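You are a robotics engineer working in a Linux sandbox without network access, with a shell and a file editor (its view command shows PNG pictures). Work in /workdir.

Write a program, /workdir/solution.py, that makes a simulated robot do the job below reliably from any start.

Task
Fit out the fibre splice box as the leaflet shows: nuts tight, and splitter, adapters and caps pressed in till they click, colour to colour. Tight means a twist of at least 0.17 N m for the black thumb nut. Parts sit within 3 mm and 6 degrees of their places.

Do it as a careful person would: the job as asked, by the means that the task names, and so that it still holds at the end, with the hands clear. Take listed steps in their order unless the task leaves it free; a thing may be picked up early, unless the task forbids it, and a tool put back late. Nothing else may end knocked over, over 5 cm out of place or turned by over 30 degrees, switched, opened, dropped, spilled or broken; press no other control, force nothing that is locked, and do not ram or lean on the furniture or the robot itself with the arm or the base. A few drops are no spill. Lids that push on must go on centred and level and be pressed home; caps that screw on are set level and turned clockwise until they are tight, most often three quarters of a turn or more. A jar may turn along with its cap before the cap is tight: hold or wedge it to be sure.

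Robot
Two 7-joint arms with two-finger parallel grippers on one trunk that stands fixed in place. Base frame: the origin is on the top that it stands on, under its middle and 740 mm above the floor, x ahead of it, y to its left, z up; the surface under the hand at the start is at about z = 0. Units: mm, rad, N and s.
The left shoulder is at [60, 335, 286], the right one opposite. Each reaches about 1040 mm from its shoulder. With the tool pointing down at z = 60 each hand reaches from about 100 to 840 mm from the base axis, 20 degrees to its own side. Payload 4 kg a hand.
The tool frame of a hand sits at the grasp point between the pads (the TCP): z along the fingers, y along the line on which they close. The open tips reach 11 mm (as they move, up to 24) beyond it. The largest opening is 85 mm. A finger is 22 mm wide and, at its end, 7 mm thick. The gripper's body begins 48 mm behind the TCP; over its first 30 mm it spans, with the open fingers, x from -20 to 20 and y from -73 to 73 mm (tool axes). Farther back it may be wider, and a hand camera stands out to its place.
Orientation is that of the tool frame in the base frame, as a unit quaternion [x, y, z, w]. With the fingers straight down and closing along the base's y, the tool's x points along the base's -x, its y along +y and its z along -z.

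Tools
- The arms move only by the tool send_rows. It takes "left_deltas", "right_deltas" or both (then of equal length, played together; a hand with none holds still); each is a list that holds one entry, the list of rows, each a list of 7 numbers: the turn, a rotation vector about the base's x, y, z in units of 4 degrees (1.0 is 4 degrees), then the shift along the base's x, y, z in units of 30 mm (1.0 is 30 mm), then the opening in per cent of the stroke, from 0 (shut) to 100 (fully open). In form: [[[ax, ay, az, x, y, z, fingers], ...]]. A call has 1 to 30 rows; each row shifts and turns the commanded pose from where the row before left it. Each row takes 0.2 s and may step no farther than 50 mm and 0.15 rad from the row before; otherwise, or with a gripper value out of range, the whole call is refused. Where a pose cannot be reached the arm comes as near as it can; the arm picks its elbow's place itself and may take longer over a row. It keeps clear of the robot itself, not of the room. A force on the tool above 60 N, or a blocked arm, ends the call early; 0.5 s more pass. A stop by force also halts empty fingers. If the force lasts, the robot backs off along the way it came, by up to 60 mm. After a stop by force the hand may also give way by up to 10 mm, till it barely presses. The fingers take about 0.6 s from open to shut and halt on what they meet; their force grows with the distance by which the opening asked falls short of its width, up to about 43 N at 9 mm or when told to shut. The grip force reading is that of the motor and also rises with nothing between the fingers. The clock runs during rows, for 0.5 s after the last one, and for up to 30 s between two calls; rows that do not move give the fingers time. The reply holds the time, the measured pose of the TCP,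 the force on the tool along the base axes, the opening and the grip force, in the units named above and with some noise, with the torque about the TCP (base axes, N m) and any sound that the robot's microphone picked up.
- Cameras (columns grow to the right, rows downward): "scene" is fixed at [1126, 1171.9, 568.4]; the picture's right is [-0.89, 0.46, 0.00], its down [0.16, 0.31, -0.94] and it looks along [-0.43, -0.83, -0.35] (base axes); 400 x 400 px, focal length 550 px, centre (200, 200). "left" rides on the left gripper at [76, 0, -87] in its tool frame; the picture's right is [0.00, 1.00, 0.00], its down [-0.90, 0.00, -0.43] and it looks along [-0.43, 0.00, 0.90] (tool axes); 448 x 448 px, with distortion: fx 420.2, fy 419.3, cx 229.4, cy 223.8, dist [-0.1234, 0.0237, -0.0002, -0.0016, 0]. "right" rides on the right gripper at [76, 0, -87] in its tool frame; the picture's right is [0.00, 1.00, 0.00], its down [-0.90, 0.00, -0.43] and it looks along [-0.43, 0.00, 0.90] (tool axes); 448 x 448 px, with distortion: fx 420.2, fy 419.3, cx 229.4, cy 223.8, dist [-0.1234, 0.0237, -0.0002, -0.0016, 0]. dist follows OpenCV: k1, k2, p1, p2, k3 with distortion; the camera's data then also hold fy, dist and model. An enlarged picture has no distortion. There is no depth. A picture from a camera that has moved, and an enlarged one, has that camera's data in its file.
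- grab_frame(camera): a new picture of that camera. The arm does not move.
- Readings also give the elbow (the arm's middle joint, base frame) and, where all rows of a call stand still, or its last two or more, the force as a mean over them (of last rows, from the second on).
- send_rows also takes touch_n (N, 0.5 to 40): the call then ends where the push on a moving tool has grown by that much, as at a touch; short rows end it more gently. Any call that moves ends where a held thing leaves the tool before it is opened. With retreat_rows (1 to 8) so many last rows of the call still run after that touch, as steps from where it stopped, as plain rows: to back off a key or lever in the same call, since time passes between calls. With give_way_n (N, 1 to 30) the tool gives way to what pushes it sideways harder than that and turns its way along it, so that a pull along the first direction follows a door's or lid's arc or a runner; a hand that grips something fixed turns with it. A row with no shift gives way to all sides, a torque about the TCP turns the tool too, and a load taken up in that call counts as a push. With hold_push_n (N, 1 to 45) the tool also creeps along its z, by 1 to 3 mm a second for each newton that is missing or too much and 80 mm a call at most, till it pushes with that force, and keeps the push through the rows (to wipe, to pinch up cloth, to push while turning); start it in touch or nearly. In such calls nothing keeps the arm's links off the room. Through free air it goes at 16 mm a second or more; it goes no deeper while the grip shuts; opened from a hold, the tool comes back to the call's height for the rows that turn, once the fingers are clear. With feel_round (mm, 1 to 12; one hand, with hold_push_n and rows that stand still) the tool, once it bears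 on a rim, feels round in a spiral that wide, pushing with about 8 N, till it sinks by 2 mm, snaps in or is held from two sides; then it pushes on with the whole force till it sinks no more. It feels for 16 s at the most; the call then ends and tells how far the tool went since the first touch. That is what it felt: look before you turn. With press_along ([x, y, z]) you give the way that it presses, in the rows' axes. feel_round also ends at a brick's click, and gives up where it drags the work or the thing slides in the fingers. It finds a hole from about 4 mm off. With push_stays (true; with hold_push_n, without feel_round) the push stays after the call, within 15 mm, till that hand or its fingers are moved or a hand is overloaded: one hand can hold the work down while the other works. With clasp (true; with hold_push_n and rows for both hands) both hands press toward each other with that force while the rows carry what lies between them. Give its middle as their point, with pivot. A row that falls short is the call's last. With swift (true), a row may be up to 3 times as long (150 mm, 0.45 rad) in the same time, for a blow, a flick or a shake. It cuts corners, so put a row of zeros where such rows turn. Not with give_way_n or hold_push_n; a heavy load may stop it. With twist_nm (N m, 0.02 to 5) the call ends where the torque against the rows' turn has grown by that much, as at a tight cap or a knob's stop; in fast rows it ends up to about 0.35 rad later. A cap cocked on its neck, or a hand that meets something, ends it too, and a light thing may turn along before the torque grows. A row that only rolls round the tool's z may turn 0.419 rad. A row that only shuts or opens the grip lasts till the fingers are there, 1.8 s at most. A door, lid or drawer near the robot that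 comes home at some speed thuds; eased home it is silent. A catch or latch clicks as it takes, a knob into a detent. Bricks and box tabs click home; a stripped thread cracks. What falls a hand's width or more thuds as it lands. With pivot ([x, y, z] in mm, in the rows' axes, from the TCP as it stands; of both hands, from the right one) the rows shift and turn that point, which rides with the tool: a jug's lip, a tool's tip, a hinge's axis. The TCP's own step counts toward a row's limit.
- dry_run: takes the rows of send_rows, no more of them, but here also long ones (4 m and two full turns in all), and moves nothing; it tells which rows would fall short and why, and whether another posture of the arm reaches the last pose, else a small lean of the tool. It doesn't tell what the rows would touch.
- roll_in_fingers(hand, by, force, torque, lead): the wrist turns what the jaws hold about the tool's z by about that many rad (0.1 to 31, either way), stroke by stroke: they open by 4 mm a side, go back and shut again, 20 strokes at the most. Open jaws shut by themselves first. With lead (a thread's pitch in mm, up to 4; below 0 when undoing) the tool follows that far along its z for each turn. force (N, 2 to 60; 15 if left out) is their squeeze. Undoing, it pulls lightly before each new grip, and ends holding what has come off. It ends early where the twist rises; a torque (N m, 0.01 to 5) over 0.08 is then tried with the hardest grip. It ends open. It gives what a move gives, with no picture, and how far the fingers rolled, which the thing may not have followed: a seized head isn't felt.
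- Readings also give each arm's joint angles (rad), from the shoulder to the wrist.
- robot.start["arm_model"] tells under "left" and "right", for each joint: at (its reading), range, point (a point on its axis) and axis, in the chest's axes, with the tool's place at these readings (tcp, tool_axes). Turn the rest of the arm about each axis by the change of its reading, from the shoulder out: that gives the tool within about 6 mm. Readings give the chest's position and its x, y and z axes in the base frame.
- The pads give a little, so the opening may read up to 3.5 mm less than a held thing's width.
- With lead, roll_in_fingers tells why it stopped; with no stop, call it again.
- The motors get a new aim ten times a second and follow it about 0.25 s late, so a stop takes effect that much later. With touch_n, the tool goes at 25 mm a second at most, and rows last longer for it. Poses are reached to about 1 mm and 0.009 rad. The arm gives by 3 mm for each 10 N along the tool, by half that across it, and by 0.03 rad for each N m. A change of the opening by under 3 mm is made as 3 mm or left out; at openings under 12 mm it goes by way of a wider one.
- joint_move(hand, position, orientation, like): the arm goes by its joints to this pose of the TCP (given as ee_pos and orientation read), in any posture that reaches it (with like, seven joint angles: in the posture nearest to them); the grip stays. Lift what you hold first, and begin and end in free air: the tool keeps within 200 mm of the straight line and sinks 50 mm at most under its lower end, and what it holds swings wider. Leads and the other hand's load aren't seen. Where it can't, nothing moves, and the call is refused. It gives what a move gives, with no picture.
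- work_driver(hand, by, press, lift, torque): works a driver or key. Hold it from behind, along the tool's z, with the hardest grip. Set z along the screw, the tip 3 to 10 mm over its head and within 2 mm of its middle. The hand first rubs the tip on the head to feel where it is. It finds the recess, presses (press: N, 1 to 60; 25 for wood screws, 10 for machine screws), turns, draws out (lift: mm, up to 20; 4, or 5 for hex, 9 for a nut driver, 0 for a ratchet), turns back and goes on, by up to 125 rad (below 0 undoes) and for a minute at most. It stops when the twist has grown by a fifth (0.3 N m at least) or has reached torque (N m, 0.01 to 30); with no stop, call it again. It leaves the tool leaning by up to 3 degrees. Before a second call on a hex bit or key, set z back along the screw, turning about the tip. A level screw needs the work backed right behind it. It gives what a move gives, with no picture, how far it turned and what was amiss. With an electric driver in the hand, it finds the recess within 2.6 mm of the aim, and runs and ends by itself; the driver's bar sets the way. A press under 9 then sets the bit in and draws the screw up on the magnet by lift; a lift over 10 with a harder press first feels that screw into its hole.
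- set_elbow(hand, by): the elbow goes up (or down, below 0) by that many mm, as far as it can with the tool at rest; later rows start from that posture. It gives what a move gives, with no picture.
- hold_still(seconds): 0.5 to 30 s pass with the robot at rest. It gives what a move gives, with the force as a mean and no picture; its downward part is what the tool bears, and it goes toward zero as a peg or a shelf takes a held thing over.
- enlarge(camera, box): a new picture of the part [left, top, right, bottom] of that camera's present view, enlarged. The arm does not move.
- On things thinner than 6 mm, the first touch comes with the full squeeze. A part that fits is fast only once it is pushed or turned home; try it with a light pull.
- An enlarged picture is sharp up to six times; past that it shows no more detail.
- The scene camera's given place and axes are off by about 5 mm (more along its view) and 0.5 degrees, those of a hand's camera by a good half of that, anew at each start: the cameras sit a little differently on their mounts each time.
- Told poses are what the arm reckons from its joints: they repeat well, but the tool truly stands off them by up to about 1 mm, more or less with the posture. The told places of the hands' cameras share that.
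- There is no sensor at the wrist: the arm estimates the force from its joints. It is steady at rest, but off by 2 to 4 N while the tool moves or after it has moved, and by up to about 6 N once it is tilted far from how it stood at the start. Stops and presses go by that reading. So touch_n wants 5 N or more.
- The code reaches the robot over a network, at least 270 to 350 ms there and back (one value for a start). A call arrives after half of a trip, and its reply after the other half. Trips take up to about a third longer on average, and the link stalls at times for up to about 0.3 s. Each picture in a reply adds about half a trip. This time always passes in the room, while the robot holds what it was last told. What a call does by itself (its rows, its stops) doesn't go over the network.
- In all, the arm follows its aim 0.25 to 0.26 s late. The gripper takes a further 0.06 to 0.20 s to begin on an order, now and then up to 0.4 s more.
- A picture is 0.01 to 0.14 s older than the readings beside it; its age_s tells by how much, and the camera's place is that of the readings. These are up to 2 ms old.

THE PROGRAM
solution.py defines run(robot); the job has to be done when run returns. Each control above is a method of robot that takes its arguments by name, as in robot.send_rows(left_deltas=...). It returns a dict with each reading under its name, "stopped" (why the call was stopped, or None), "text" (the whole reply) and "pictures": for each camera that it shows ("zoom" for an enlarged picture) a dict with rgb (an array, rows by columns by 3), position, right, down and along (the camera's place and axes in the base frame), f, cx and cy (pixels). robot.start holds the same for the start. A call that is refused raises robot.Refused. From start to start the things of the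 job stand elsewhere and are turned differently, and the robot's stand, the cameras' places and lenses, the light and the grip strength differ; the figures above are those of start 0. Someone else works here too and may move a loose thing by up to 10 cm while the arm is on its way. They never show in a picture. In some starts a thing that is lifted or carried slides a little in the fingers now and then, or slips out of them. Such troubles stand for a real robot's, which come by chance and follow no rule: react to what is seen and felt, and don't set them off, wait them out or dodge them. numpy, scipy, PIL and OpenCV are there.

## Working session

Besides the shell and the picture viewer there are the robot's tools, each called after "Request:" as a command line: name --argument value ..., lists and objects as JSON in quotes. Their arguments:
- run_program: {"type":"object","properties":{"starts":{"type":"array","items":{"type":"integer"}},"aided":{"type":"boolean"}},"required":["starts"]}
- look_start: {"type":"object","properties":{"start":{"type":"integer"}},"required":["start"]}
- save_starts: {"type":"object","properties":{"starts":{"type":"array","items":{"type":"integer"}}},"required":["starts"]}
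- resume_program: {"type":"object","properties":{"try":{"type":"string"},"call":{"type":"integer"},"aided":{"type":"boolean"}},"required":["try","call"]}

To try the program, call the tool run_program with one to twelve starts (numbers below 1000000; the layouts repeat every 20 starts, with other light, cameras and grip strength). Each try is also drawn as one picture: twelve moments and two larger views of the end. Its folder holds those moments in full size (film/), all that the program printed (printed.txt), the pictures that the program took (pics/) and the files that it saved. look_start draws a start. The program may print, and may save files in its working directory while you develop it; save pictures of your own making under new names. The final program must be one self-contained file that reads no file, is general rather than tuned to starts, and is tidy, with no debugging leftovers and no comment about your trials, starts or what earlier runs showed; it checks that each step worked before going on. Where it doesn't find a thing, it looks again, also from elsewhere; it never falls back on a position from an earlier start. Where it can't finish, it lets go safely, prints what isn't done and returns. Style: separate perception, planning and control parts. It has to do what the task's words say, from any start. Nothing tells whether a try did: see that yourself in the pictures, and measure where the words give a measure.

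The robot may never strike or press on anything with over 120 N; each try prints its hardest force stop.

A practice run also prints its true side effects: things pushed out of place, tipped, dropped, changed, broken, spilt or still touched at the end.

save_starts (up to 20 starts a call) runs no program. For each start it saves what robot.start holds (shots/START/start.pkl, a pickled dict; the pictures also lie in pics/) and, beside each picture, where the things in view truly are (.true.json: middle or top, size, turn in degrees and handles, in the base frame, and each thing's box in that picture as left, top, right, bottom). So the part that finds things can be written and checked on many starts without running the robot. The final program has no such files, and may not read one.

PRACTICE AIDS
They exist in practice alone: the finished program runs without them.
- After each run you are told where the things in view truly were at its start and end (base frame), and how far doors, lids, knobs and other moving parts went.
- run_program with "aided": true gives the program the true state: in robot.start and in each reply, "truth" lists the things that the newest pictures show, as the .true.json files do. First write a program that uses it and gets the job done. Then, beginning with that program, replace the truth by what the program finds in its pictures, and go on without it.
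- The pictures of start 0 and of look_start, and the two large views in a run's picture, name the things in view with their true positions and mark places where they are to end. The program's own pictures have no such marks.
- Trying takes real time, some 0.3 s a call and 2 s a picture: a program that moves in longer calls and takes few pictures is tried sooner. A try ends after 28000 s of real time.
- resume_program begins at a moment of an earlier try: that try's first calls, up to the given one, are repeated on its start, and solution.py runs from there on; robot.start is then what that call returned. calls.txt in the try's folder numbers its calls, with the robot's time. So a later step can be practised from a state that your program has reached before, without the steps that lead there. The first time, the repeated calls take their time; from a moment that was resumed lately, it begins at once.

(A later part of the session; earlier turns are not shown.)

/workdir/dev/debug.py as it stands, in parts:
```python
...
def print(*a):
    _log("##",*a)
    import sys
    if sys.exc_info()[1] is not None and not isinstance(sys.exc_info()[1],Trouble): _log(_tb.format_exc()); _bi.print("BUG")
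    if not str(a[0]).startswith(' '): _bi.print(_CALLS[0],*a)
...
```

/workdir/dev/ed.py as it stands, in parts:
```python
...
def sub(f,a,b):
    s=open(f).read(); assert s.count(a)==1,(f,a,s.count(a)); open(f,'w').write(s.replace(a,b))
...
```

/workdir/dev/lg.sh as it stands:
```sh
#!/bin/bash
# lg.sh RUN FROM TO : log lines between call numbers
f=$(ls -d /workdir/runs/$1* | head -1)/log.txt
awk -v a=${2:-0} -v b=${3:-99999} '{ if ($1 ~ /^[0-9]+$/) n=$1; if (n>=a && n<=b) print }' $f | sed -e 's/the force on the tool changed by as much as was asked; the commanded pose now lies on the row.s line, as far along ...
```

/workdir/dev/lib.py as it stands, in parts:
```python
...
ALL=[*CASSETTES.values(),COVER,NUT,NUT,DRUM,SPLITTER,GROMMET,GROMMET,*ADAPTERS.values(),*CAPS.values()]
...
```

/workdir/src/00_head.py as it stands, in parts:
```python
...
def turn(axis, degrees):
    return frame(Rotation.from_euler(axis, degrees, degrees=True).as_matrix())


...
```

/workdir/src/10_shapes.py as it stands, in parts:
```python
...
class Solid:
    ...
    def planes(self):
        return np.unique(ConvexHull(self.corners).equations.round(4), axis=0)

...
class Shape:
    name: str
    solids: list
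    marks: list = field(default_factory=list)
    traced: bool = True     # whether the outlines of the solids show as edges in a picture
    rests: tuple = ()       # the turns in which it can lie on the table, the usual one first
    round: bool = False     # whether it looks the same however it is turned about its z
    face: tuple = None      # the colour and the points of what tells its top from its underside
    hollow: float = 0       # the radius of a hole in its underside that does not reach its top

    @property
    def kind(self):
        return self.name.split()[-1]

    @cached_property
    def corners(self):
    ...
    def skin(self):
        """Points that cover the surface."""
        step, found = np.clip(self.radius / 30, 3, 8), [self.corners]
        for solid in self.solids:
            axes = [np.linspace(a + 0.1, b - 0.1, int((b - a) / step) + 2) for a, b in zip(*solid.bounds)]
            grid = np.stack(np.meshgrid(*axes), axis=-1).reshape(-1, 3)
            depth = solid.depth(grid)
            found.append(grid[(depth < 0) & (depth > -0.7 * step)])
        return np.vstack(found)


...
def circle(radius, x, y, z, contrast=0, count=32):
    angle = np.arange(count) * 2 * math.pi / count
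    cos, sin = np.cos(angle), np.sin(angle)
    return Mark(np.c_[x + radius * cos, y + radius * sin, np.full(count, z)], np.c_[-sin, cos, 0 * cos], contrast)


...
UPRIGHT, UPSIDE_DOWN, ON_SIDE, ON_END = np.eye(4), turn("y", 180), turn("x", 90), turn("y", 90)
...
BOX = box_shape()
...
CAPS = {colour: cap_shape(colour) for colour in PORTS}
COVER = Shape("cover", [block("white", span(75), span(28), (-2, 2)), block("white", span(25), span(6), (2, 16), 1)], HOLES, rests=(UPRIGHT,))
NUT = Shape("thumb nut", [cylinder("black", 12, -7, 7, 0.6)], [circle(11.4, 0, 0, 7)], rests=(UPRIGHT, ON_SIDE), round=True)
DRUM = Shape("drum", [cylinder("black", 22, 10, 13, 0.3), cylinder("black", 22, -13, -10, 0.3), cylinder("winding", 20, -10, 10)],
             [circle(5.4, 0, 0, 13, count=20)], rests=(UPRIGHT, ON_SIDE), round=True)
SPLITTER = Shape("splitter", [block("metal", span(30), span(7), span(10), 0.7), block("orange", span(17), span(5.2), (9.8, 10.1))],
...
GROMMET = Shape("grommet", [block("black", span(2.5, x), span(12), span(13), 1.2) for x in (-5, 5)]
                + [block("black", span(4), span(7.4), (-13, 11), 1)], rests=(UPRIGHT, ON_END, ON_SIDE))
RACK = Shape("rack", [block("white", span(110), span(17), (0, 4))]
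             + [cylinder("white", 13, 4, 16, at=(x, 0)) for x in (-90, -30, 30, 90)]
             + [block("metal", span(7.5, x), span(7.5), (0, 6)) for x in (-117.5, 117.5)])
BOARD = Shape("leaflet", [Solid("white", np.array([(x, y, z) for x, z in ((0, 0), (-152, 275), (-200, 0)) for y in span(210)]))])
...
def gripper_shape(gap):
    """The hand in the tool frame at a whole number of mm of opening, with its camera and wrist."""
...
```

```bash
cd /workdir && W=230 dev/lg.sh 025_start64 705 820 | grep -v "err \[\|fit \| dry " | grep -v "gap 85"
```

```text
707 1526s l 12  [469.6, 480.2, 319.7] F [-0.8, -1.2, -1.5] gap 37.9 0.1
## DROP red adapter (560.3,112.7,97.6 y73.3 z[ 0.   -0.29  0.96]) speed 61 box [130. -48.  98.]
709 1530s r 15  [564.1, 77.5, 128.7] F [-1.7, 1.3, 0.1] gap 25.6 0.0
710 1532s r 3  [564.3, 77.5, 128.4] F [-1.9, 1.3, 0.2] gap 0.0 34.1
## Trying again: the red adapter left the fingers.
712 1537s r 16  [468.2, -480.7, 319.9] F [-0.3, 1.1, -1.1] gap 0.0 33.7
714 1541s l 14  [576.4, 6.6, 124.6] F [-0.6, -0.2, -0.9] gap 26.0 0.1
716 1543s l 2  [576.5, 7.6, 137.6] F [-1.0, 0.1, -3.3] gap 26.0 0.0
719 1547s l 11  [558.9, 55.8, 240.3] F [-1.4, -0.4, -3.1] gap 84.8 0.1
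722 1552s l 17  [591.7, 96.4, 240.0] F [-1.2, -0.4, -1.0] gap 84.8 0.1
725 1556s l 10  [587.2, 66.9, 239.7] F [-0.6, 1.3, -1.0] gap 84.8 0.0
   stock [720, 723, 726] 1 [('red adapter', [545.0, 137.0, 12.0])]
   fallen [720, 723, 726] red adapter [564.  85.  20.] 160 (545.3,136.9,12.2 y80.9 z[ 0.99 -0.16 -0.  ]) -> (544.9,137.2,10.8 y81.7 z[ 0.99 -0.14 -0.  ]) [('TRUE', [544.0, 137.0, 12.0], 81.0, 90)]
729 1574s l 6  [559.3, 99.7, 119.5] F [-0.8, -0.8, -1.2] gap 84.8 0.1
732 1577s l 4  [570.1, 168.5, 119.4] F [-0.1, 0.2, -0.7] gap 84.8 0.1
   recognise [730, 733] red adapter [545.3 136.9  12.2] (545.0,136.8,12.0 y81.5 z[ 0.99 -0.15  0.  ]) [('TRUE', [544.0, 137.0, 12.0], 81.0, 90)]
   fallen [730, 733] red adapter [545. 137.  12.] 20 (545.0,136.8,12.0 y81.5 z[ 0.99 -0.15  0.  ]) -> (544.9,136.8,11.9 y81.6 z[ 0.99 -0.15  0.01]) [('TRUE', [544.0, 137.0, 12.0], 81.0, 90)]
736 1595s l 4  [564.1, 134.0, 84.6] F [-0.9, 0.0, 0.2] gap 20.9 0.0
737 1596s l 2  [565.7, 133.3, 62.2] F [-0.2, 0.5, -1.1] gap 20.9 0.0
738 1599s l 8 {'touch_n': 8} [564.9, 133.8, 37.5] F [-1.1, 0.2, 0.3] gap 20.9 0.1 stopped in row 8: TOUCH
## Trying again: the red adapter did not come between the fingers.
740 1601s l 5  [564.4, 133.6, 125.3] F [-0.3, 0.5, -3.0] gap 20.9 0.0
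   stock [743, 746, 749, 752, 755, 760, 763, 766, 769, 772] 6 [('green cap', [424.0, 418.0, 8.0]), ('blue cap', [666.0, 424.0, 8.0]), ('red cap', [451.0, 232.0, 8.0]), ('yellow cap', [516.0, 151.0, 8.0]), ('red adapter', [543.0, 1
   recognise [778, 781] red adapter [543.1 136.2  12.3] (545.1,136.9,11.7 y81.5 z[ 0.99 -0.15 -0.  ]) [('TRUE', [544.0, 137.0, 12.0], 81.0, 90)]
   recognise [787] red adapter [545.1 136.9  11.7] (545.2,137.0,11.9 y81.4 z[ 0.99 -0.15  0.  ]) [('TRUE', [544.0, 137.0, 12.0], 81.0, 90)]
790 1679s r 4  [564.7, 134.1, 83.8] F [-1.3, 0.2, -0.3] gap 20.9 0.0
791 1680s r 2  [564.7, 134.2, 62.1] F [-0.7, 1.5, 0.0] gap 20.4 0.1
792 1682s r 8 {'touch_n': 8} [566.0, 134.5, 39.8] F [-1.0, -0.2, 5.6] gap 20.9 1.0
793 1684s r 1  [564.5, 133.7, 40.0] F [0.5, 0.5, 0.1] gap 20.4 0.1
## Trying again: the red adapter did not come between the fingers.
795 1686s r 5  [564.9, 133.7, 124.7] F [-0.5, 0.7, -1.1] gap 20.4 0.0
797 1690s r 17  [470.2, -479.9, 320.2] F [-0.5, 2.0, -0.3] gap 20.4 0.1
   stock [800, 803, 806] 1 [('red adapter', [545.0, 137.0, 12.0])]
   recognise [812] red adapter [545.2 137.   12.1] (544.6,136.5,11.6 y81.6 z[ 0.99 -0.15  0.  ]) [('TRUE', [544.0, 137.0, 12.0], 81.0, 90)]
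815 1720s r 4  [564.5, 134.0, 84.8] F [-0.9, 0.6, -1.7] gap 20.9 0.0
816 1722s r 2  [564.5, 133.4, 61.6] F [-0.6, 0.5, -0.6] gap 20.9 0.0
817 1724s r 8 {'touch_n': 8} [564.8, 134.2, 38.9] F [-1.9, -1.0, 5.2] gap 21.1 1.5
818 1725s r 1  [564.8, 134.0, 39.0] F [0.0, 0.6, -0.7] gap 20.9 0.0
## Trying again: the red adapter did not come between the fingers.
## SKIP red adapter
820 1727s r 5  [565.2, 133.5, 124.9] F [-0.1, 0.6, -0.5] gap 20.9 0.1
```

```bash
cd /workdir && cat dev/show2.py; W=230 dev/lg.sh 025_start70 250 365 | grep -v "err \[\|fit \| dry " | grep -v "gap 8[45]" | cut -c1-220;  W=230 dev/lg.sh 025_start70 875 991 | grep -v "err \[\|fit \| dry " | grep -v "gap 8[45]"| cut -c1-220
```

```text
from lib import *
# show2.py COLS SCALE run:view[,view] ...
ims=[]
for a in sys.argv[3:]:
    r,ns=a.split(':'); V=loadviews(r); F=loadfits(r)
    for n in map(int,ns.split(',')):
        t=[f[3] for f in F if n in f[1]]; im=draw(V[n],t[-1:]); cv2.putText(im,r[-3:]+':'+str(n),(2,14),0,0.5,(255,0,255)); ims.append(im)
save(ims,int(sys.argv[1]),float(sys.argv[2]))
250 638s l 8 {'touch_n': 8} [404.9, 367.9, 26.9] F [0.7, -2.5, 2.2] gap 38.2 0.1
251 640s l 1  [405.1, 367.8, 27.1] F [0.9, -2.3, 2.6] gap 24.5 35.3
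   held 252 [-0.   0.7 -0.3] [-0.  -0.1  1.9] moved 0.8 0.1 (405.0,367.7,7.2 y-2.1 z[-0.  0.  1.]) []
253 642s l 4  [404.7, 367.7, 81.9] F [0.4, -3.1, 0.6] gap 24.5 35.9
255 645s l 7  [435.7, 279.2, 94.0] F [0.9, -1.3, -1.0] gap 24.5 35.7
## DROP thumb nut (496.4,103.8,99.7 y-137.3 z[-0.  0.  1.]) speed 67 box [100.  69. 100.]
256 649s l 16  [505.9, 77.8, 123.3] F [-0.4, -2.2, 0.3] gap 36.0 0.0
257 651s l 3  [505.9, 77.7, 123.0] F [-0.6, -2.0, 0.1] gap 0.0 27.0
## Trying again: the thumb nut left the fingers.
259 653s l 4  [510.6, 65.1, 124.2] F [1.3, -1.6, 1.8] gap 36.0 0.1
261 655s l 3  [510.3, 65.5, 172.2] F [1.8, -1.6, 1.0] gap 36.0 0.0
   stock [265, 268, 271] 0 []
   fallen [265, 268, 271] thumb nut [506.  78.  20.] 160 (505.9,77.8,20.0 y0.0 z[0. 0. 1.]) -> (490.4,92.7,13.3 y13.0 z[-0.01 -0.    1.  ]) []
   fallen [265, 268, 271, 275, 278] thumb nut [490.  93.  13.] 20 (490.4,92.7,13.3 y13.0 z[-0.01 -0.    1.  ]) -> (489.7,92.1,12.6 y12.7 z[0.   0.02 1.  ]) []
   fallen [265, 268, 271, 282, 285] thumb nut [490.  92.  13.] 20 (489.7,92.1,12.6 y12.7 z[0.   0.02 1.  ]) -> (490.2,92.9,12.3 y1.8 z[-0.01 -0.    1.  ]) []
## Trying again: the thumb nut cannot be taken hold of.
   stock [288, 291, 294, 299, 302, 305] 12 [('drum', [376.0, -130.0, 13.0]), ('grommet', [200.0, 237.0, 13.0]), ('splitter', [377.0, 54.0, 7.0]), ('yellow cap', [460.0, 256.0, 8.0]), ('red cap', [603.0, 343.0, 8.0]), ('g
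   stock [310, 313, 316] 0 []
   fallen [310, 313, 316] thumb nut [490.  93.  20.] 160 (490.2,92.9,20.0 y0.0 z[0. 0. 1.]) -> (490.7,92.8,13.4 y-13.3 z[-0.    0.01  1.  ]) []
   fallen [310, 313, 316, 320, 323] thumb nut [491.  93.  13.] 20 (490.7,92.8,13.4 y-13.3 z[-0.    0.01  1.  ]) -> (490.2,92.7,12.7 y13.3 z[-0.01  0.01  1.  ]) []
326 786s l 4  [489.2, 96.8, 89.6] F [1.3, -1.2, 2.7] gap 38.2 0.1
327 788s l 2  [489.0, 96.9, 68.1] F [1.5, -2.4, 0.5] gap 38.2 0.1
328 790s l 8 {'touch_n': 8} [489.6, 96.3, 43.2] F [-1.3, -0.2, 6.6] gap 38.5 1.0
329 791s l 1  [489.5, 96.2, 43.3] F [0.0, -1.5, 1.3] gap 38.2 0.0
## Trying again: the thumb nut did not come between the fingers.
331 794s l 5  [489.1, 96.6, 125.6] F [-0.4, -2.6, 1.7] gap 38.2 0.0
   stock [334, 337, 340] 0 []
   fallen [334, 337, 340] thumb nut [490.  93.  20.] 160 (490.2,92.7,20.0 y0.0 z[0. 0. 1.]) -> (490.3,93.1,12.9 y17.7 z[-0.   -0.01  1.  ]) []
   fallen [334, 337, 340, 346, 349] thumb nut [490.  93.  13.] 20 (490.3,93.1,12.9 y17.7 z[-0.   -0.01  1.  ]) -> (490.2,92.0,12.8 y23.0 z[-0.01 -0.01  1.  ]) []
   fallen [334, 337, 340, 355, 358] thumb nut [490.  92.  13.] 20 (490.2,92.0,12.8 y23.0 z[-0.01 -0.01  1.  ]) -> (489.8,92.8,13.3 y9.9 z[-0.    0.02  1.  ]) []
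361 861s l 4  [493.7, 141.2, 77.4] F [0.0, -1.3, 1.6] gap 37.4 0.0
362 863s l 2  [492.4, 127.4, 59.8] F [0.5, -2.1, 1.1] gap 37.4 0.2
363 865s l 8 {'touch_n': 8} [491.3, 112.1, 44.6] F [-2.9, -2.4, 1.3] gap 37.4 0.3 stopped in row 8: TOUCH
## Trying again: the thumb nut did not come between the fingers.
## SKIP thumb nut
365 867s l 5  [496.3, 165.5, 105.7] F [-2.6, -1.1, 1.0] gap 37.4 0.1
876 1745s l 27  [469.0, 481.2, 320.1] F [0.8, -2.9, 2.1] gap 38.2 0.0
878 1748s r 6  [570.0, 190.4, 128.3] F [1.6, 2.2, -2.7] gap 13.7 35.7
## DROP red adapter (613.7,37.5,94.0 y116.7 z[-0.01 -0.07  1.  ]) speed 58 box [ 48. -55.  94.]
879 1752s r 16  [622.7, 14.4, 122.7] F [1.9, 3.2, -0.4] gap 25.6 0.1
880 1754s r 3  [622.6, 13.9, 123.4] F [2.5, 2.5, -1.7] gap 0.0 29.0
## Trying again: the red adapter left the fingers.
882 1758s r 15  [470.0, -479.5, 318.9] F [1.9, 2.5, -0.5] gap 0.0 28.7
884 1762s l 14  [619.9, 12.5, 124.3] F [-0.1, -1.6, 1.9] gap 25.9 0.1
886 1764s l 2  [619.8, 13.0, 137.0] F [-0.6, -2.8, -0.3] gap 25.9 0.0
   stock [890, 893, 896] 0 []
   fallen [890, 893, 896] red adapter [621.  12.  20.] 160 (620.7,12.5,20.0 y0.0 z[0. 0. 1.]) -> (614.0,99.2,17.5 y58.5 z[ 0.85 -0.51 -0.12]) [('TRUE', [615.0, 98.0, 18.0], -169.0, 90)]
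   fallen [890, 893, 896, 900, 903] red adapter [614.  99.  18.] 20 (614.0,99.2,17.5 y58.5 z[ 0.85 -0.51 -0.12]) -> (614.7,98.3,17.9 y-120.6 z[-0.86  0.51  0.  ]) [('TRUE', [615.0, 98.0, 18.0], -169.0, 90)]
906 1816s l 5  [582.2, 96.8, 85.6] F [2.6, -2.1, 1.7] gap 34.9 0.0
907 1817s l 2  [589.2, 99.5, 64.4] F [1.4, -3.3, 3.0] gap 34.9 0.1
908 1820s l 8 {'touch_n': 8} [599.4, 100.9, 38.3] F [1.7, -3.3, 2.1] gap 34.9 0.0
909 1821s l 1  [601.5, 104.6, 41.4] F [2.6, 2.1, 6.0] gap 22.7 35.7
910 1823s l 4  [598.4, 100.8, 83.6] F [1.4, -3.4, 2.3] gap 0.0 29.0 stopped in row 3: the held thing left the tool; the commanded pose is now the measured one
## Trying again: the red adapter left the fingers.
912 1824s l 3  [584.1, 97.5, 121.7] F [1.0, -2.9, 2.6] gap 0.0 28.8
   stock [915, 918, 921, 924, 927, 932, 935, 938, 941, 944] 5 [('blue cap', [656.0, 326.0, 8.0]), ('green cap', [336.0, 118.0, 8.0]), ('yellow cap', [460.0, 256.0, 8.0]), ('red cap', [604.0, 343.0, 8.0]), ('yellow adapte
   stock [949, 952, 955] 0 []
   fallen [949, 952, 955] red adapter [611.  94.  20.] 160 (611.5,94.2,20.0 y0.0 z[0. 0. 1.]) -> (612.6,101.0,17.6 y-122.3 z[-0.85  0.53 -0.02]) [('TRUE', [612.0, 100.0, 18.0], 57.0, 90)]
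   fallen [949, 952, 955, 959, 962] red adapter [613. 101.  18.] 20 (612.6,101.0,17.6 y-122.3 z[-0.85  0.53 -0.02]) -> (611.9,100.9,17.4 y-123.3 z[-0.84  0.55  0.  ]) [('TRUE', [612.0, 100.0, 18.0], 57.0, 90)]
965 1935s l 4  [604.5, 106.4, 90.5] F [-0.2, -1.7, 2.6] gap 38.9 0.0
966 1936s l 2  [605.2, 106.3, 68.1] F [1.3, -1.9, 2.3] gap 38.9 0.0
967 1938s l 8 {'touch_n': 8} [604.3, 106.2, 42.9] F [-0.3, -4.0, 4.9] gap 38.9 0.7
968 1939s l 1  [604.3, 106.2, 43.0] F [-0.3, -3.7, 2.1] gap 38.9 0.2
## Trying again: the red adapter did not come between the fingers.
970 1942s l 5  [604.6, 107.0, 124.9] F [0.9, -1.5, -0.6] gap 38.9 0.0
   stock [973, 976, 979] 0 []
   fallen [973, 976, 979] red adapter [612. 101.  20.] 160 (611.9,100.9,20.0 y0.0 z[0. 0. 1.]) -> (612.5,100.6,18.3 y-124.5 z[-0.82  0.57 -0.  ]) [('TRUE', [612.0, 100.0, 18.0], 57.0, 90)]
   fallen [973, 976, 979, 985] red adapter [613. 101.  18.] 20 (612.5,100.6,18.3 y-124.5 z[-0.82  0.57 -0.  ]) -> (611.9,99.9,17.7 y-123.1 z[-0.84  0.55 -0.  ]) [('TRUE', [612.0, 100.0, 18.0], 57.0, 90)]
988 1995s r 4  [605.2, 105.4, 90.6] F [1.9, 1.0, -1.1] gap 39.2 0.1
989 1996s r 2  [604.3, 105.6, 68.6] F [2.5, 2.8, -0.3] gap 39.2 0.0
990 1999s r 8 {'touch_n': 8} [604.6, 105.9, 42.8] F [0.3, 1.6, 3.7] gap 39.2 0.1
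991 2000s r 1  [604.6, 105.8, 42.9] F [0.9, 1.7, 0.9] gap 39.2 0.0
## Trying again: the red adapter did not come between the fingers.
## SKIP red adapter
```

```bash
cd /workdir && W=230 dev/lg.sh 025_start78 450 555 | grep -v "err \[\|fit \| dry " | grep -v "gap 8[45]" | cut -c1-220;  W=230 dev/lg.sh 025_start85 155 251 | grep -v "err \[\|fit \| dry " | grep -v "gap 8[45]"| cut -c1-220
```

```text
451 1100s l 20  [561.9, 132.5, 101.5] F [1.9, -0.8, -1.6] gap 20.0 40.5
## DROP splitter (496.6,179.9,98.2 y-64.2 z[-0.93 -0.31  0.2 ]) speed 32 box [263.  18.  98.]
452 1104s l 16  [486.1, 199.4, 117.8] F [-0.2, 0.5, 1.4] gap 31.7 0.0
453 1106s l 3  [486.2, 199.2, 117.7] F [-0.3, 0.5, 1.2] gap 0.0 32.6
## Trying again: the splitter left the fingers.
455 1107s l 2  [486.8, 204.9, 124.3] F [-0.5, -2.2, -0.9] gap 0.0 32.3
   stock [459, 462, 465] 1 [('splitter', [443.0, 111.0, 7.0])]
   fallen [459, 462, 465] splitter [487. 186.  20.] 160 (442.9,111.4,7.1 y-106.0 z[-0.96  0.28 -0.  ]) -> (437.9,105.0,-6.0 y150.7 z[-0.97  0.17  0.18]) []
   fallen [459, 462, 465, 469, 472] splitter [438. 105.  -6.] 20 (437.9,105.0,-6.0 y150.7 z[-0.97  0.17  0.18]) -> (437.2,105.6,-10.6 y151.8 z[-0.97  0.15  0.18]) []
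475 1169s l 4  [435.5, 99.0, 87.3] F [-0.4, 0.1, -0.5] gap 21.2 0.0
476 1170s l 2  [436.3, 101.3, 65.2] F [-0.6, 0.5, 1.3] gap 21.2 0.0
477 1172s l 8 {'touch_n': 8} [436.4, 102.8, 41.1] F [0.6, -1.0, 1.7] gap 21.2 0.9 stopped in row 8: TOUCH
## Trying again: the splitter did not come between the fingers.
479 1175s l 5  [435.3, 97.0, 125.1] F [-0.4, -2.6, 0.5] gap 21.2 0.2
   stock [482, 485, 488, 493, 496, 499] 10 [('yellow cap', [613.0, 182.0, 8.0]), ('grommet', [359.0, 350.0, 13.0]), ('grommet', [547.0, 239.0, 13.0]), ('red adapter', [317.0, -68.0, 12.0]), ('blue cap', [337.0, 246.0, 8.
   stock [504, 507, 510] 0 []
   fallen [504, 507, 510] splitter [437. 106.  20.] 160 (437.2,105.6,20.0 y0.0 z[0. 0. 1.]) -> (440.8,105.4,-3.0 y103.0 z[ 0.98 -0.18 -0.07]) []
   fallen [504, 507, 510, 514, 517] splitter [441. 105.  -3.] 20 (440.8,105.4,-3.0 y103.0 z[ 0.98 -0.18 -0.07]) -> (445.0,112.6,-10.6 y-110.8 z[-0.97  0.26 -0.03]) []
   fallen [504, 507, 510, 523, 526] splitter [445. 113. -11.] 20 (445.0,112.6,-10.6 y-110.8 z[-0.97  0.26 -0.03]) -> (444.8,112.4,-10.1 y-108.9 z[-0.97  0.22 -0.04]) []
529 1295s r 4  [438.5, 82.1, 82.8] F [-1.5, 0.6, -1.2] gap 28.4 0.1
530 1296s r 2  [439.5, 88.8, 60.4] F [-3.4, 1.3, -0.2] gap 28.4 0.0
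531 1298s r 8 {'touch_n': 8} [442.3, 97.8, 35.2] F [-1.8, 0.5, -0.1] gap 28.4 0.1
532 1300s r 1  [443.3, 97.3, 39.4] F [-2.0, -1.9, 5.6] gap 0.0 31.3
533 1302s r 1  [443.2, 97.2, 39.9] F [-1.4, 1.0, -1.4] gap 28.1 0.1
## Trying again: the splitter did not come between the fingers.
535 1304s r 5  [436.1, 70.2, 120.9] F [-1.2, 2.8, -0.9] gap 28.1 0.1
537 1308s r 16  [468.9, -480.4, 319.5] F [-1.4, 3.3, 0.0] gap 28.1 0.0
   stock [540, 543, 546] 1 [('splitter', [275.0, 140.0, 7.0])]
   fallen [540, 543, 546] splitter [445. 112.  20.] 160 (275.4,140.1,7.0 y-93.9 z[-1.    0.07  0.  ]) -> None []
   recognise [552, 555] splitter [275.4 140.1   7. ] None []
   fallen [552, 555] splitter [275. 140.   7.] 20 (275.4,140.1,7.0 y-93.9 z[-1.    0.07  0.  ]) -> (255.3,134.7,25.1 y-89.3 z[-0.96  0.03  0.26]) []
## Trying again: the splitter cannot be taken hold of.
## SKIP splitter
156 282s r 4  [352.3, -73.9, 85.3] F [-0.2, -1.0, -1.3] gap 11.9 31.4
158 284s r 2  [366.2, -96.8, 90.1] F [-1.3, -0.9, -0.1] gap 11.9 31.8
## DROP cover (470.0,-257.3,92.5 y89.7 z[-0.  0.  1.]) speed 69 box [-317.   37.   93.]
159 288s r 16  [482.3, -269.3, 125.2] F [-1.4, -1.2, -0.3] gap 24.1 0.1 heard: thud
160 290s r 3  [482.0, -269.2, 126.3] F [-1.4, -0.9, 0.5] gap 0.0 25.7
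## Trying again: the cover left the fingers.
162 293s r 9  [470.7, -480.4, 321.3] F [-0.6, -0.4, 0.5] gap 0.0 25.8
164 297s l 13  [452.7, 59.1, 124.7] F [0.7, 0.6, 0.4] gap 23.8 0.0
166 299s l 3  [452.6, 58.7, 163.6] F [0.2, -0.1, 0.5] gap 23.8 0.0
169 304s l 12  [469.1, 479.8, 320.4] F [-0.1, 0.4, 0.9] gap 23.8 0.1
   stock [172, 175, 178] 1 [('cover', [402.0, -238.0, 2.0])]
   recognise [182, 185] cover [ 402.5 -237.7    2.1] (404.0,-239.2,1.5 y82.5 z[-0. -0.  1.]) [('TRUE', [404.0, -239.0, 11.0], -98.0, 148)]
188 330s r 4  [404.3, -238.6, 79.6] F [-1.0, 0.2, -0.2] gap 26.4 0.1
189 331s r 2  [403.1, -239.6, 57.7] F [-1.0, 0.1, -0.6] gap 26.4 0.1
190 333s r 8 {'touch_n': 8} [404.5, -238.9, 41.0] F [-0.2, 0.8, 1.1] gap 26.4 0.3 stopped in row 6: TOUCH
## Trying again: the cover did not come between the fingers.
192 335s r 5  [404.4, -239.2, 124.8] F [0.2, 0.2, 0.2] gap 26.4 0.1
194 339s r 10  [469.8, -480.5, 319.4] F [1.0, 1.2, -0.3] gap 26.4 0.0
   stock [197, 200, 203, 208, 211, 214] 15 [('grommet', [362.0, 415.0, 13.0]), ('grommet', [461.0, 385.0, 13.0]), ('blue cap', [385.0, 370.0, 8.0]), ('drum', [650.0, 129.0, 13.0]), ('thumb nut', [670.0, 330.0, 7.0]), ('g
   recognise [218, 221] cover [ 402.  -248.9    2. ] (404.9,-239.6,2.2 y82.3 z[ 0. -0.  1.]) [('TRUE', [404.0, -240.0, 9.0], -98.0, 180)]
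224 392s r 4  [405.0, -239.6, 79.5] F [-1.3, 0.8, 0.7] gap 26.1 0.1
225 393s r 2  [404.6, -240.0, 58.8] F [-1.4, 0.1, -1.6] gap 26.1 0.1
226 395s r 8 {'touch_n': 8} [405.4, -239.4, 40.9] F [0.0, -0.3, 1.4] gap 26.1 0.2 stopped in row 6: TOUCH
## Trying again: the cover did not come between the fingers.
228 398s r 5  [404.9, -239.9, 124.8] F [-0.2, -0.2, -0.3] gap 26.1 0.0
   stock [231, 234, 237] 1 [('cover', [403.0, -246.0, 2.0])]
   recognise [243, 246] cover [ 402.6 -245.8    2. ] (404.3,-231.6,2.5 y81.9 z[ 0. -0.  1.]) [('TRUE', [404.0, -240.0, 9.0], -98.0, 180)]
249 430s l 4  [403.4, -232.0, 80.5] F [0.5, 0.8, 1.8] gap 25.7 0.0
250 431s l 2  [404.6, -231.5, 58.1] F [-0.2, 1.1, 0.8] gap 25.7 0.1
251 433s l 8 {'touch_n': 8} [404.7, -232.0, 41.2] F [0.4, 0.2, 2.5] gap 25.7 0.3 stopped in row 7: TOUCH
## Trying again: the cover did not come between the fingers.
## SKIP cover
```

```bash
cd /workdir/dev && python3 show2.py 3 0.9 025_start64:726,733 025_start70:337,349,976 025_start78:462
```

```text
(no output)
```

View /workdir/pics/z.png

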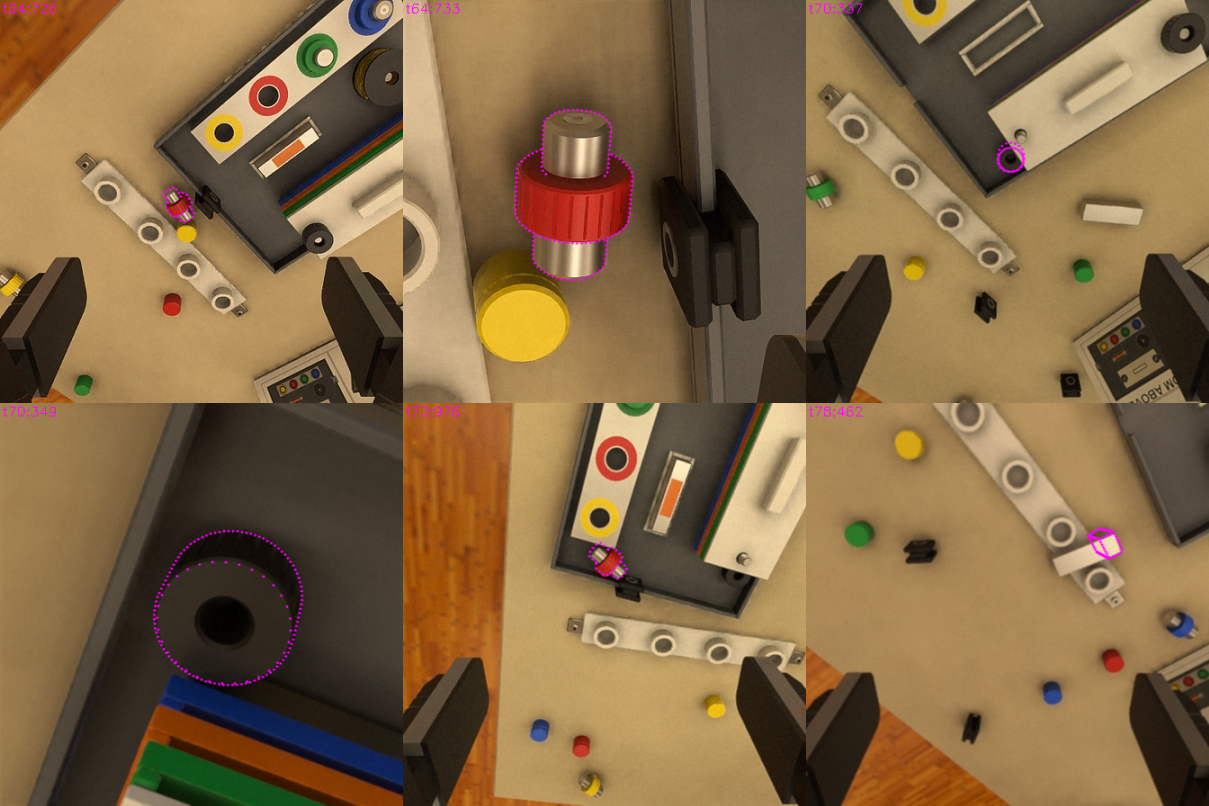

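```bash
cd /workdir && cp -r src dev/src_025 && cd dev && cat ed.py && python3 - <<'E'
from lib import *
s=BOX.skin; w=s[(np.abs(s[:,0])<100)&(s[:,1]>90.5)]
print(len(s),np.unique(w[:,2].round(1)))
for sh in ALL+[RACK,BOARD]: print(sh.name,len(sh.skin),end='; ')
E
head -30 t4.py; echo ----; cat t19.py | head -60
```

```text
P,L,C,S='/workdir/src/20_perception.py','/workdir/src/30_planning.py','/workdir/src/40_control.py','/workdir/src/10_shapes.py'
D='/workdir/dev/debug.py'
def sub(f,a,b):
    s=open(f).read(); assert s.count(a)==1,(f,a,s.count(a)); open(f,'w').write(s.replace(a,b))
def cut(f,a,b,new):
    """replace from the start of a up to (not including) b"""
    s=open(f).read(); assert s.count(a)==1,(a,s.count(a)); i=s.index(a); j=s.index(b,i+len(a)) if b else len(s); open(f,'w').write(s[:i]+new+s[j:])
10200 [ 0.1  3.   5.   5.9 10.  14.9]
blue cassette 3832; orange cassette 3832; green cassette 3832; cover 3440; thumb nut 312; thumb nut 312; drum 1874; splitter 610; grommet 504; grommet 504; blue adapter 706; green adapter 706; red adapter 706; yellow adapter 706; blue cap 278; green cap 278; red cap 278; yellow cap 278; rack 2068; leaflet 5052; from lib import *
# every shape in every rest: plan pick -> handover / set down until it can be placed
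r='019_start28'; V=loadviews(r); sv=[v for n,v in V.items() if n<40][:10]; tm=TableMap(sv)
st=[Thing(SH[n],p) for n,p in pickle.load(open(glob.glob(rundir(r)+'/stock*.pk')[0],'rb'))]; start=pickle.load(open('../shots/8/start.pkl','rb'))
R={h:Reach(start,h) for h in HANDS}; box=[t for t in st if t.shape is BOX][0]; poses={h:fingers_down(460,400*R[h].side,300,90*R[h].side) for h in HANDS}
room=Room([t for t in st if t.shape in(BOX,BOARD,RACK)]); seen=set()
for step in leaflet():
    if step.shape.kind in seen: continue
    seen.add(step.shape.kind); seat=box.pose@step.seat
    for k,rest in enumerate(step.shape.rests):
        out=[]
        for place,yaw in (((520,300),20),((520,300),110),((500,-280),200),((640,-250),290)):
            t=Thing(step.shape,shift(*place,0)@turn('z',yaw)@resting(step.shape,rest)); d=''
            for it in range(4):
                pk=next(picks(t,seat,R,room,poses),None)
                if pk is None: d+='nopick'; break
                h,g=pk.hand,pk.grip; d+=f'{h[0]}{g.width:.0f}'
                if next(placings(R[h],room,seat,t.shape,g),None): d+='!'; break
                oh=HANDS[1-HANDS.index(h)]; pl=free_places(tm,room,R[h])
                for hg in handover_grips(t.shape,g):
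                    if next(handover_poses(R[h],R[oh],room,[p+(0,0,110) for p in pl[:40]]+[(480,0,200)],g,hg),None) is not None: h,g=oh,hg; d+=f'H{g.width:.0f}'; break
                if next(placings(R[h],room,seat,t.shape,g),None): d+='!'; break
                p=next(settings_down(R[h],room,free_places(tm,room,R[h]),t.shape,g),None)
                if p is None: d+='noroom'; break
                d+=f'D({lowest(gripper(p@g.tool,g.width)):.0f}) '; t=t.at(p)
            out.append(d)
        print(step.shape.kind,k,rest[2,:3].round(),out,flush=True)
----
from lib import *
st=pickle.load(open('/workdir/shots/0/start.pkl','rb')); R={h:Reach(st,h) for h in HANDS}
for n in list(map(int,sys.argv[1:])) or sorted(int(f.split('/')[-1][:-3]) for f in glob.glob('found/*.pk')):
    p=pickle.load(open(f'found/{n}.pk','rb'))
    if p is None: continue
    c=case(n); t=Thing(c['shape'],p); room=Room(c['others']); box=c['others'][0]; step=[s for s in leaflet() if s.shape is t.shape][-1]; t0=time.time()
    k=next(picks(t,box.pose@step.seat,R,room,{h:fingers_down(0,0,0,0) for h in HANDS}),None)
    print(n,t.shape.name,apply(inverse(box.pose),p[:3,3]).round(),k and f"{'MAKESHIFT' if k.grip.makeshift else ''} w{k.grip.width} play{k.opening-k.grip.width:.1f} cost{k.grip.cost:.1f} slant{angle_between(k.tool[:3,2],-Z):.0f} out{way_out(room,[t,gripper(k.tool,k.grip.width)]).round()}",f'{time.time()-t0:.0f}s')
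```

```bash
cd /workdir/dev && python3 - <<'E'
from ed import *
sub(S,'''            depth = solid.depth(grid)
            found.append(grid[(depth < 0) & (depth > -0.7 * step)])
''','''            depths = grid @ solid.planes[:, :3].T + solid.planes[:, 3]
            depth, normals = depths.max(axis=1), solid.planes[depths.argmax(axis=1), :3]
            found.append((grid - depth[:, None] * normals)[np.abs(depth) < 0.5 * step])
''')
sub(S,'''    face: tuple = None      # the colour''','''    reversible: bool = False    # whether it is the same when it is turned over
    face: tuple = None      # the colour''')
sub(S,'''HOLES, rests=(UPRIGHT,))''','''HOLES,
              rests=(UPRIGHT, UPSIDE_DOWN, turn("x", 148)))''')
sub(S,'''[circle(11.4, 0, 0, 7)], rests=(UPRIGHT, ON_SIDE), round=True)''','''[circle(11.4, 0, 0, 7)],
            rests=(UPRIGHT, ON_SIDE), round=True, reversible=True)''')
sub(S,'''count=20)], rests=(UPRIGHT, ON_SIDE), round=True)''','''count=20)], rests=(UPRIGHT, ON_SIDE), round=True, reversible=True)''')
sub(S,'''rests=(UPRIGHT, ON_END, ON_SIDE))''','''rests=(UPRIGHT, ON_END, ON_SIDE), reversible=True)''')
E
python3 - <<'E'
from lib import *
s=BOX.skin; w=s[(np.abs(s[:,0])<100)&(s[:,1]>90.5)]
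print(len(s),np.unique(w[:,1:].round(1),axis=0).tolist())
for sh in ALL+[RACK,BOARD,gripper_shape(30)]: print(sh.name,len(sh.skin),end='; ')
E
python3 show2.py 3 0.9 025_start85:175,182,185,218,221,234; cat t3.py t22.py t20.py mkcases.py t18.py
```

```text
9580 [[91.0, 5.0], [91.0, 10.0], [91.0, 14.9], [91.6, 0.6], [91.6, 19.4], [94.4, 0.6], [94.4, 19.4], [95.0, 0.1], [95.0, 3.0], [95.0, 5.0], [95.0, 5.9], [95.0, 10.0], [95.0, 14.9]]
blue cassette 3888; orange cassette 3888; green cassette 3888; cover 2644; thumb nut 400; thumb nut 400; drum 1914; splitter 738; grommet 720; grommet 720; blue adapter 970; green adapter 970; red adapter 970; yellow adapter 970; blue cap 426; green cap 426; red cap 426; yellow cap 426; rack 2324; leaflet 6484; gripper 3740; from t2 import *
SH={x.name:x for x in ALL+[BOX,BOARD,RACK]}
for s in map(int,sys.argv[1:]):
    st=[Thing(SH[n],p) for n,p in pickle.load(open(f'/tmp/stock{s}.pkl','rb'))]; start=pickle.load(open(f'../shots/{s}/start.pkl','rb'))
    R={h:Reach(start,h) for h in HANDS}; box=[t for t in st if t.shape is BOX][0]; poses={h:fingers_down(460,400*R[h].side,300,90*R[h].side) for h in HANDS}
    sv,tm,known=setup(s); o=[]; t0=time.time()
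    for step in leaflet():
        t=[t for t in st if t.shape is step.shape and not hasattr(t,'done')][0]; st.remove(t); room=Room(st); seat=box.pose@step.seat
        pk=next(picks(t,seat,R,room,poses),None)
        if pk is None: o.append(f'{t.shape.name} NOPICK {ps(t.pose)}')
        else:
            lean=angle_between(pk.tool[:3,2],-Z); d=''
            if next(placings(R[pk.hand],room,seat,t.shape,pk.grip),None) is None:
                hg=handover_grips(t.shape,pk.grip); pl=free_places(tm,room,R[pk.hand]); oh=HANDS[1-HANDS.index(pk.hand)]
                if hg:
                    hp=next(handover_poses(R[pk.hand],R[oh],room,[p+(0,0,110) for p in pl[:40]],pk.grip,hg[0]),None)
                    d='H' if hp is not None and next(placings(R[oh],room,seat,t.shape,hg[0]),None) else 'H-FAIL'
                    if t.shape is SPLITTER: o.append(f'station {hp is not None and hp[:3,3]}')
                else: d='R' if next(settings_down(R[pk.hand],room,pl,t.shape,pk.grip),None) is not None else 'R-FAIL'
            if lean>5 or d not in('','H') or pk.opening-pk.grip.width<10 or pk.grip.cost>0.4: o.append(f'{t.shape.name} {pk.hand[0]} lean{lean:.0f} w{pk.grip.width} play{pk.opening-pk.grip.width} {d}')
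        n=Thing(t.shape,seat); n.done=1; st.append(n)
    print(s,round(time.time()-t0),o)
# first-survey stock on saved runs against what the run itself found
import os; os.environ['OMP_NUM_THREADS']=os.environ['OPENBLAS_NUM_THREADS']='1'
from lib import *
import re,ast
from multiprocessing import Pool
def one(r):
    V=loadviews(r); l=[l for l in open(rundir(r)+'/log.txt') if l.startswith('   stock')][0]; ns=ast.literal_eval(l[9:l.index(']')+1]); sv=[V[n] for n in ns]
    st=[Thing(SH[n],p) for n,p in pickle.load(open(sorted(glob.glob(rundir(r)+'/stock??.pk'))[0],'rb'))]; known=[t for t in st if t.shape in (BOX,BOARD,RACK)]
    new=take_stock(sv,TableMap(sv),ALL,known)
    return r,len(new),[(t.shape.name,ps(t.pose)) for t in new if not any(o.shape is t.shape and distance(o.pose,t.pose)<5 for o in st)]
with Pool(2) as p:
    for x in p.imap(one,[os.path.basename(d) for a in sys.argv[1:] for d in sorted(glob.glob(f'/workdir/runs/{a}*'))]): print(*x)
# is there a pick for parts lying against walls and in corners?
import os; os.environ['OMP_NUM_THREADS']=os.environ['OPENBLAS_NUM_THREADS']='1'
from lib import *
from multiprocessing import Pool
st=pickle.load(open('/workdir/shots/0/start.pkl','rb')); R={h:Reach(st,h) for h in HANDS}
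box=Thing(BOX,shift(490,-20,0)@turn('z',90)); steps=leaflet()
def one(seed):
    rng=np.random.default_rng(seed); k=rng.integers(4,18); step=steps[k]; sh=step.shape
    room=Room([box]+[Thing(s.shape,box.pose@s.seat) for s in steps[:k]]); ri=rng.integers(len(sh.rests))
    for _ in range(500):
        t=Thing(sh,box.pose@shift(rng.uniform(-120,120),rng.uniform(-85,85),FLOOR+0.6)@turn('z',rng.uniform(0,360))@resting(sh,sh.rests[ri]))
        if room.clearance(t)>0.3 and room.clearance(t.at(raised(t.pose,12)))>0: break
    else: return None
    d=turn('z',rng.uniform(0,360))[:3,0]
    for _ in range(rng.integers(0,60)):   # slide till it meets something, then a little along it
        for a in (0,45,-45):
            u=t.at(shift(*(turn('z',a)[:3,:3]@d))@t.pose)
            if room.clearance(u)>0.2: t=u; break
    t0=time.time(); p=next(picks(t,box.pose@step.seat,R,room,{h:fingers_down(0,0,0,0) for h in HANDS}),None)
    return sh.kind,ri,apply(inverse(box.pose),t.pose[:3,3]).round()[:2].tolist(),p and (p.grip.makeshift,p.opening-p.grip.width),time.time()-t0
with Pool(2) as p: Rz=[r for r in p.map(one,range(80),1) if r]
from collections import Counter
print(Counter(r[3] for r in Rz),np.mean([r[4] for r in Rz]),max(r[4] for r in Rz))
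for r in Rz:
    if not r[3]: print(r[:3])
# cases for fallen parts: (run, shape, far views, close views, known, place, truth)
from lib import *
import re,ast,os
cases=[]
for d in sorted(glob.glob('/workdir/runs/02[3-9]_*')):
    r=os.path.basename(d)
    if not os.path.exists(d+'/fits.pk'): continue
    F=loadfits(r); L=open(d+'/log.txt').read().split('\n'); 
    for i,l in enumerate(L):
        m=re.match(r'   stock (\[\d+, \d+(, \d+)?\]) (\d) ',l)
        if not m: continue
        far=ast.literal_eval(m.group(1)); st=pickle.load(open(f'{d}/stock{far[-1]}.pk','rb')) if os.path.exists(f'{d}/stock{far[-1]}.pk') else None
        if st is None: continue
        k=int(m.group(3)); others=st[k:]
        f=[x for x in F if x[0]=='fallen160' and x[1]==far]
        if k: name,place=st[0][0],st[0][1][:3,3]
        elif f: name,place=f[0][2].shape.name,f[0][2].pose[:3,3]
        else: continue
        close=None; tr=None
        for l2 in L[i+1:i+80]:
            if l2.startswith('   stock'): break
            if l2.startswith(('   fallen','   recognise')) and name in l2 and "('TRUE'" in l2 and tr is None: tr=ast.literal_eval(l2[l2.index("[('TRUE'"):])
            m2=re.match(r'   recognise (\[[\d, ]+\]) '+name,l2)
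            if m2: close=ast.literal_eval(m2.group(1)); break
        cases.append(dict(run=r,name=name,far=far,close=close,others=others,place=place,truth=tr,lying=k))
pickle.dump(cases,open('/workdir/dev/cases.pk','wb'))
for n,c in enumerate(cases):
    box=[p for m,p in c['others'] if m=='box'][0]; p=c['place'] if not c['truth'] else min((t[1] for t in c['truth']),key=lambda t:np.linalg.norm(t-c['place']))
    q=apply(inverse(box),p); near=(np.abs(q[:2])<(175,140)).all()
    c['near']=near
    if near: print(n,c['run'],c['name'],c['far'],c['close'],c['lying'],q.round())
pickle.dump(cases,open('/workdir/dev/cases.pk','wb')); print(len(cases))
import os; os.environ['OMP_NUM_THREADS']=os.environ['OPENBLAS_NUM_THREADS']='1'
from lib import *
cv2.setNumThreads(1)
from multiprocessing import Pool
def err(c,t):
    if not t: return 'None'
    tilt=angle_between(t.pose[:3,2],Z); p=apply(t.pose,(0,0,7*(t.shape is COVER)))
    if not c['truth']: return f'{p.round(1)} tilt {tilt:.0f}'
    T=min(c['truth'],key=lambda T:np.linalg.norm(T[1]-p)); return f'err {(p-T[1]).round(1)} tilt {tilt:.0f}/{T[3]}'
def crop(v,t,p):
    im=draw(v,[t],2); u=(v.project(p)*2).astype(int); h=int(min(440,max(70,2*1.3*t.shape.radius*v.scale(p) if t else 200))); x,y=np.clip(u-h,0,896-2*h)
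    return cv2.resize(np.clip((im[y:y+2*h,x:x+2*h]/255)**0.6*280,0,255).astype(np.uint8),(200,200),interpolation=cv2.INTER_AREA)
def one(n):
    c=case(n); t0=time.time(); pl=np.r_[c['place'][:2],20]
    t=find_fallen(c['far'],c['shape'],c['others'],pl,160); s=f"{n} {c['name'][-8:]} {np.round(MERITS,2)} {err(c,t)} {time.time()-t0:.0f}s"
    im=crop(c['far'][0],t,t.pose[:3,3] if t else pl)
    if t and c['close'] and os.environ.get('CL'):
        t0=time.time(); t=find_fallen(c['far']*(os.environ['CL']=='2')+c['close'],c['shape'],c['others'],t.pose[:3,3],20,[t]); s+=f" | {np.round(MERITS,2)} {err(c,t)} {time.time()-t0:.0f}s"
        if t: im=crop(c['close'][0],t,t.pose[:3,3])
    pickle.dump(t and t.pose,open(f"/workdir/dev/found/{n}.pk","wb")); cv2.putText(im,str(n),(2,14),0,0.6,(0,0,255),2); return ' '.join(s.split()),im
N=list(map(int,sys.argv[1:])) or [0,5,10,12,15,18,22,23,24,25,29,32,35,37,46,47,54,58,61,62,63,66,75,76,80,81,82,87,90,91,94,96,102,103,108,112,116,121,123,128,130,133]
with Pool(2) as p: R=p.map(one,N,1)
for s,_ in R: print(s)
save([im for _,im in R],8)
```

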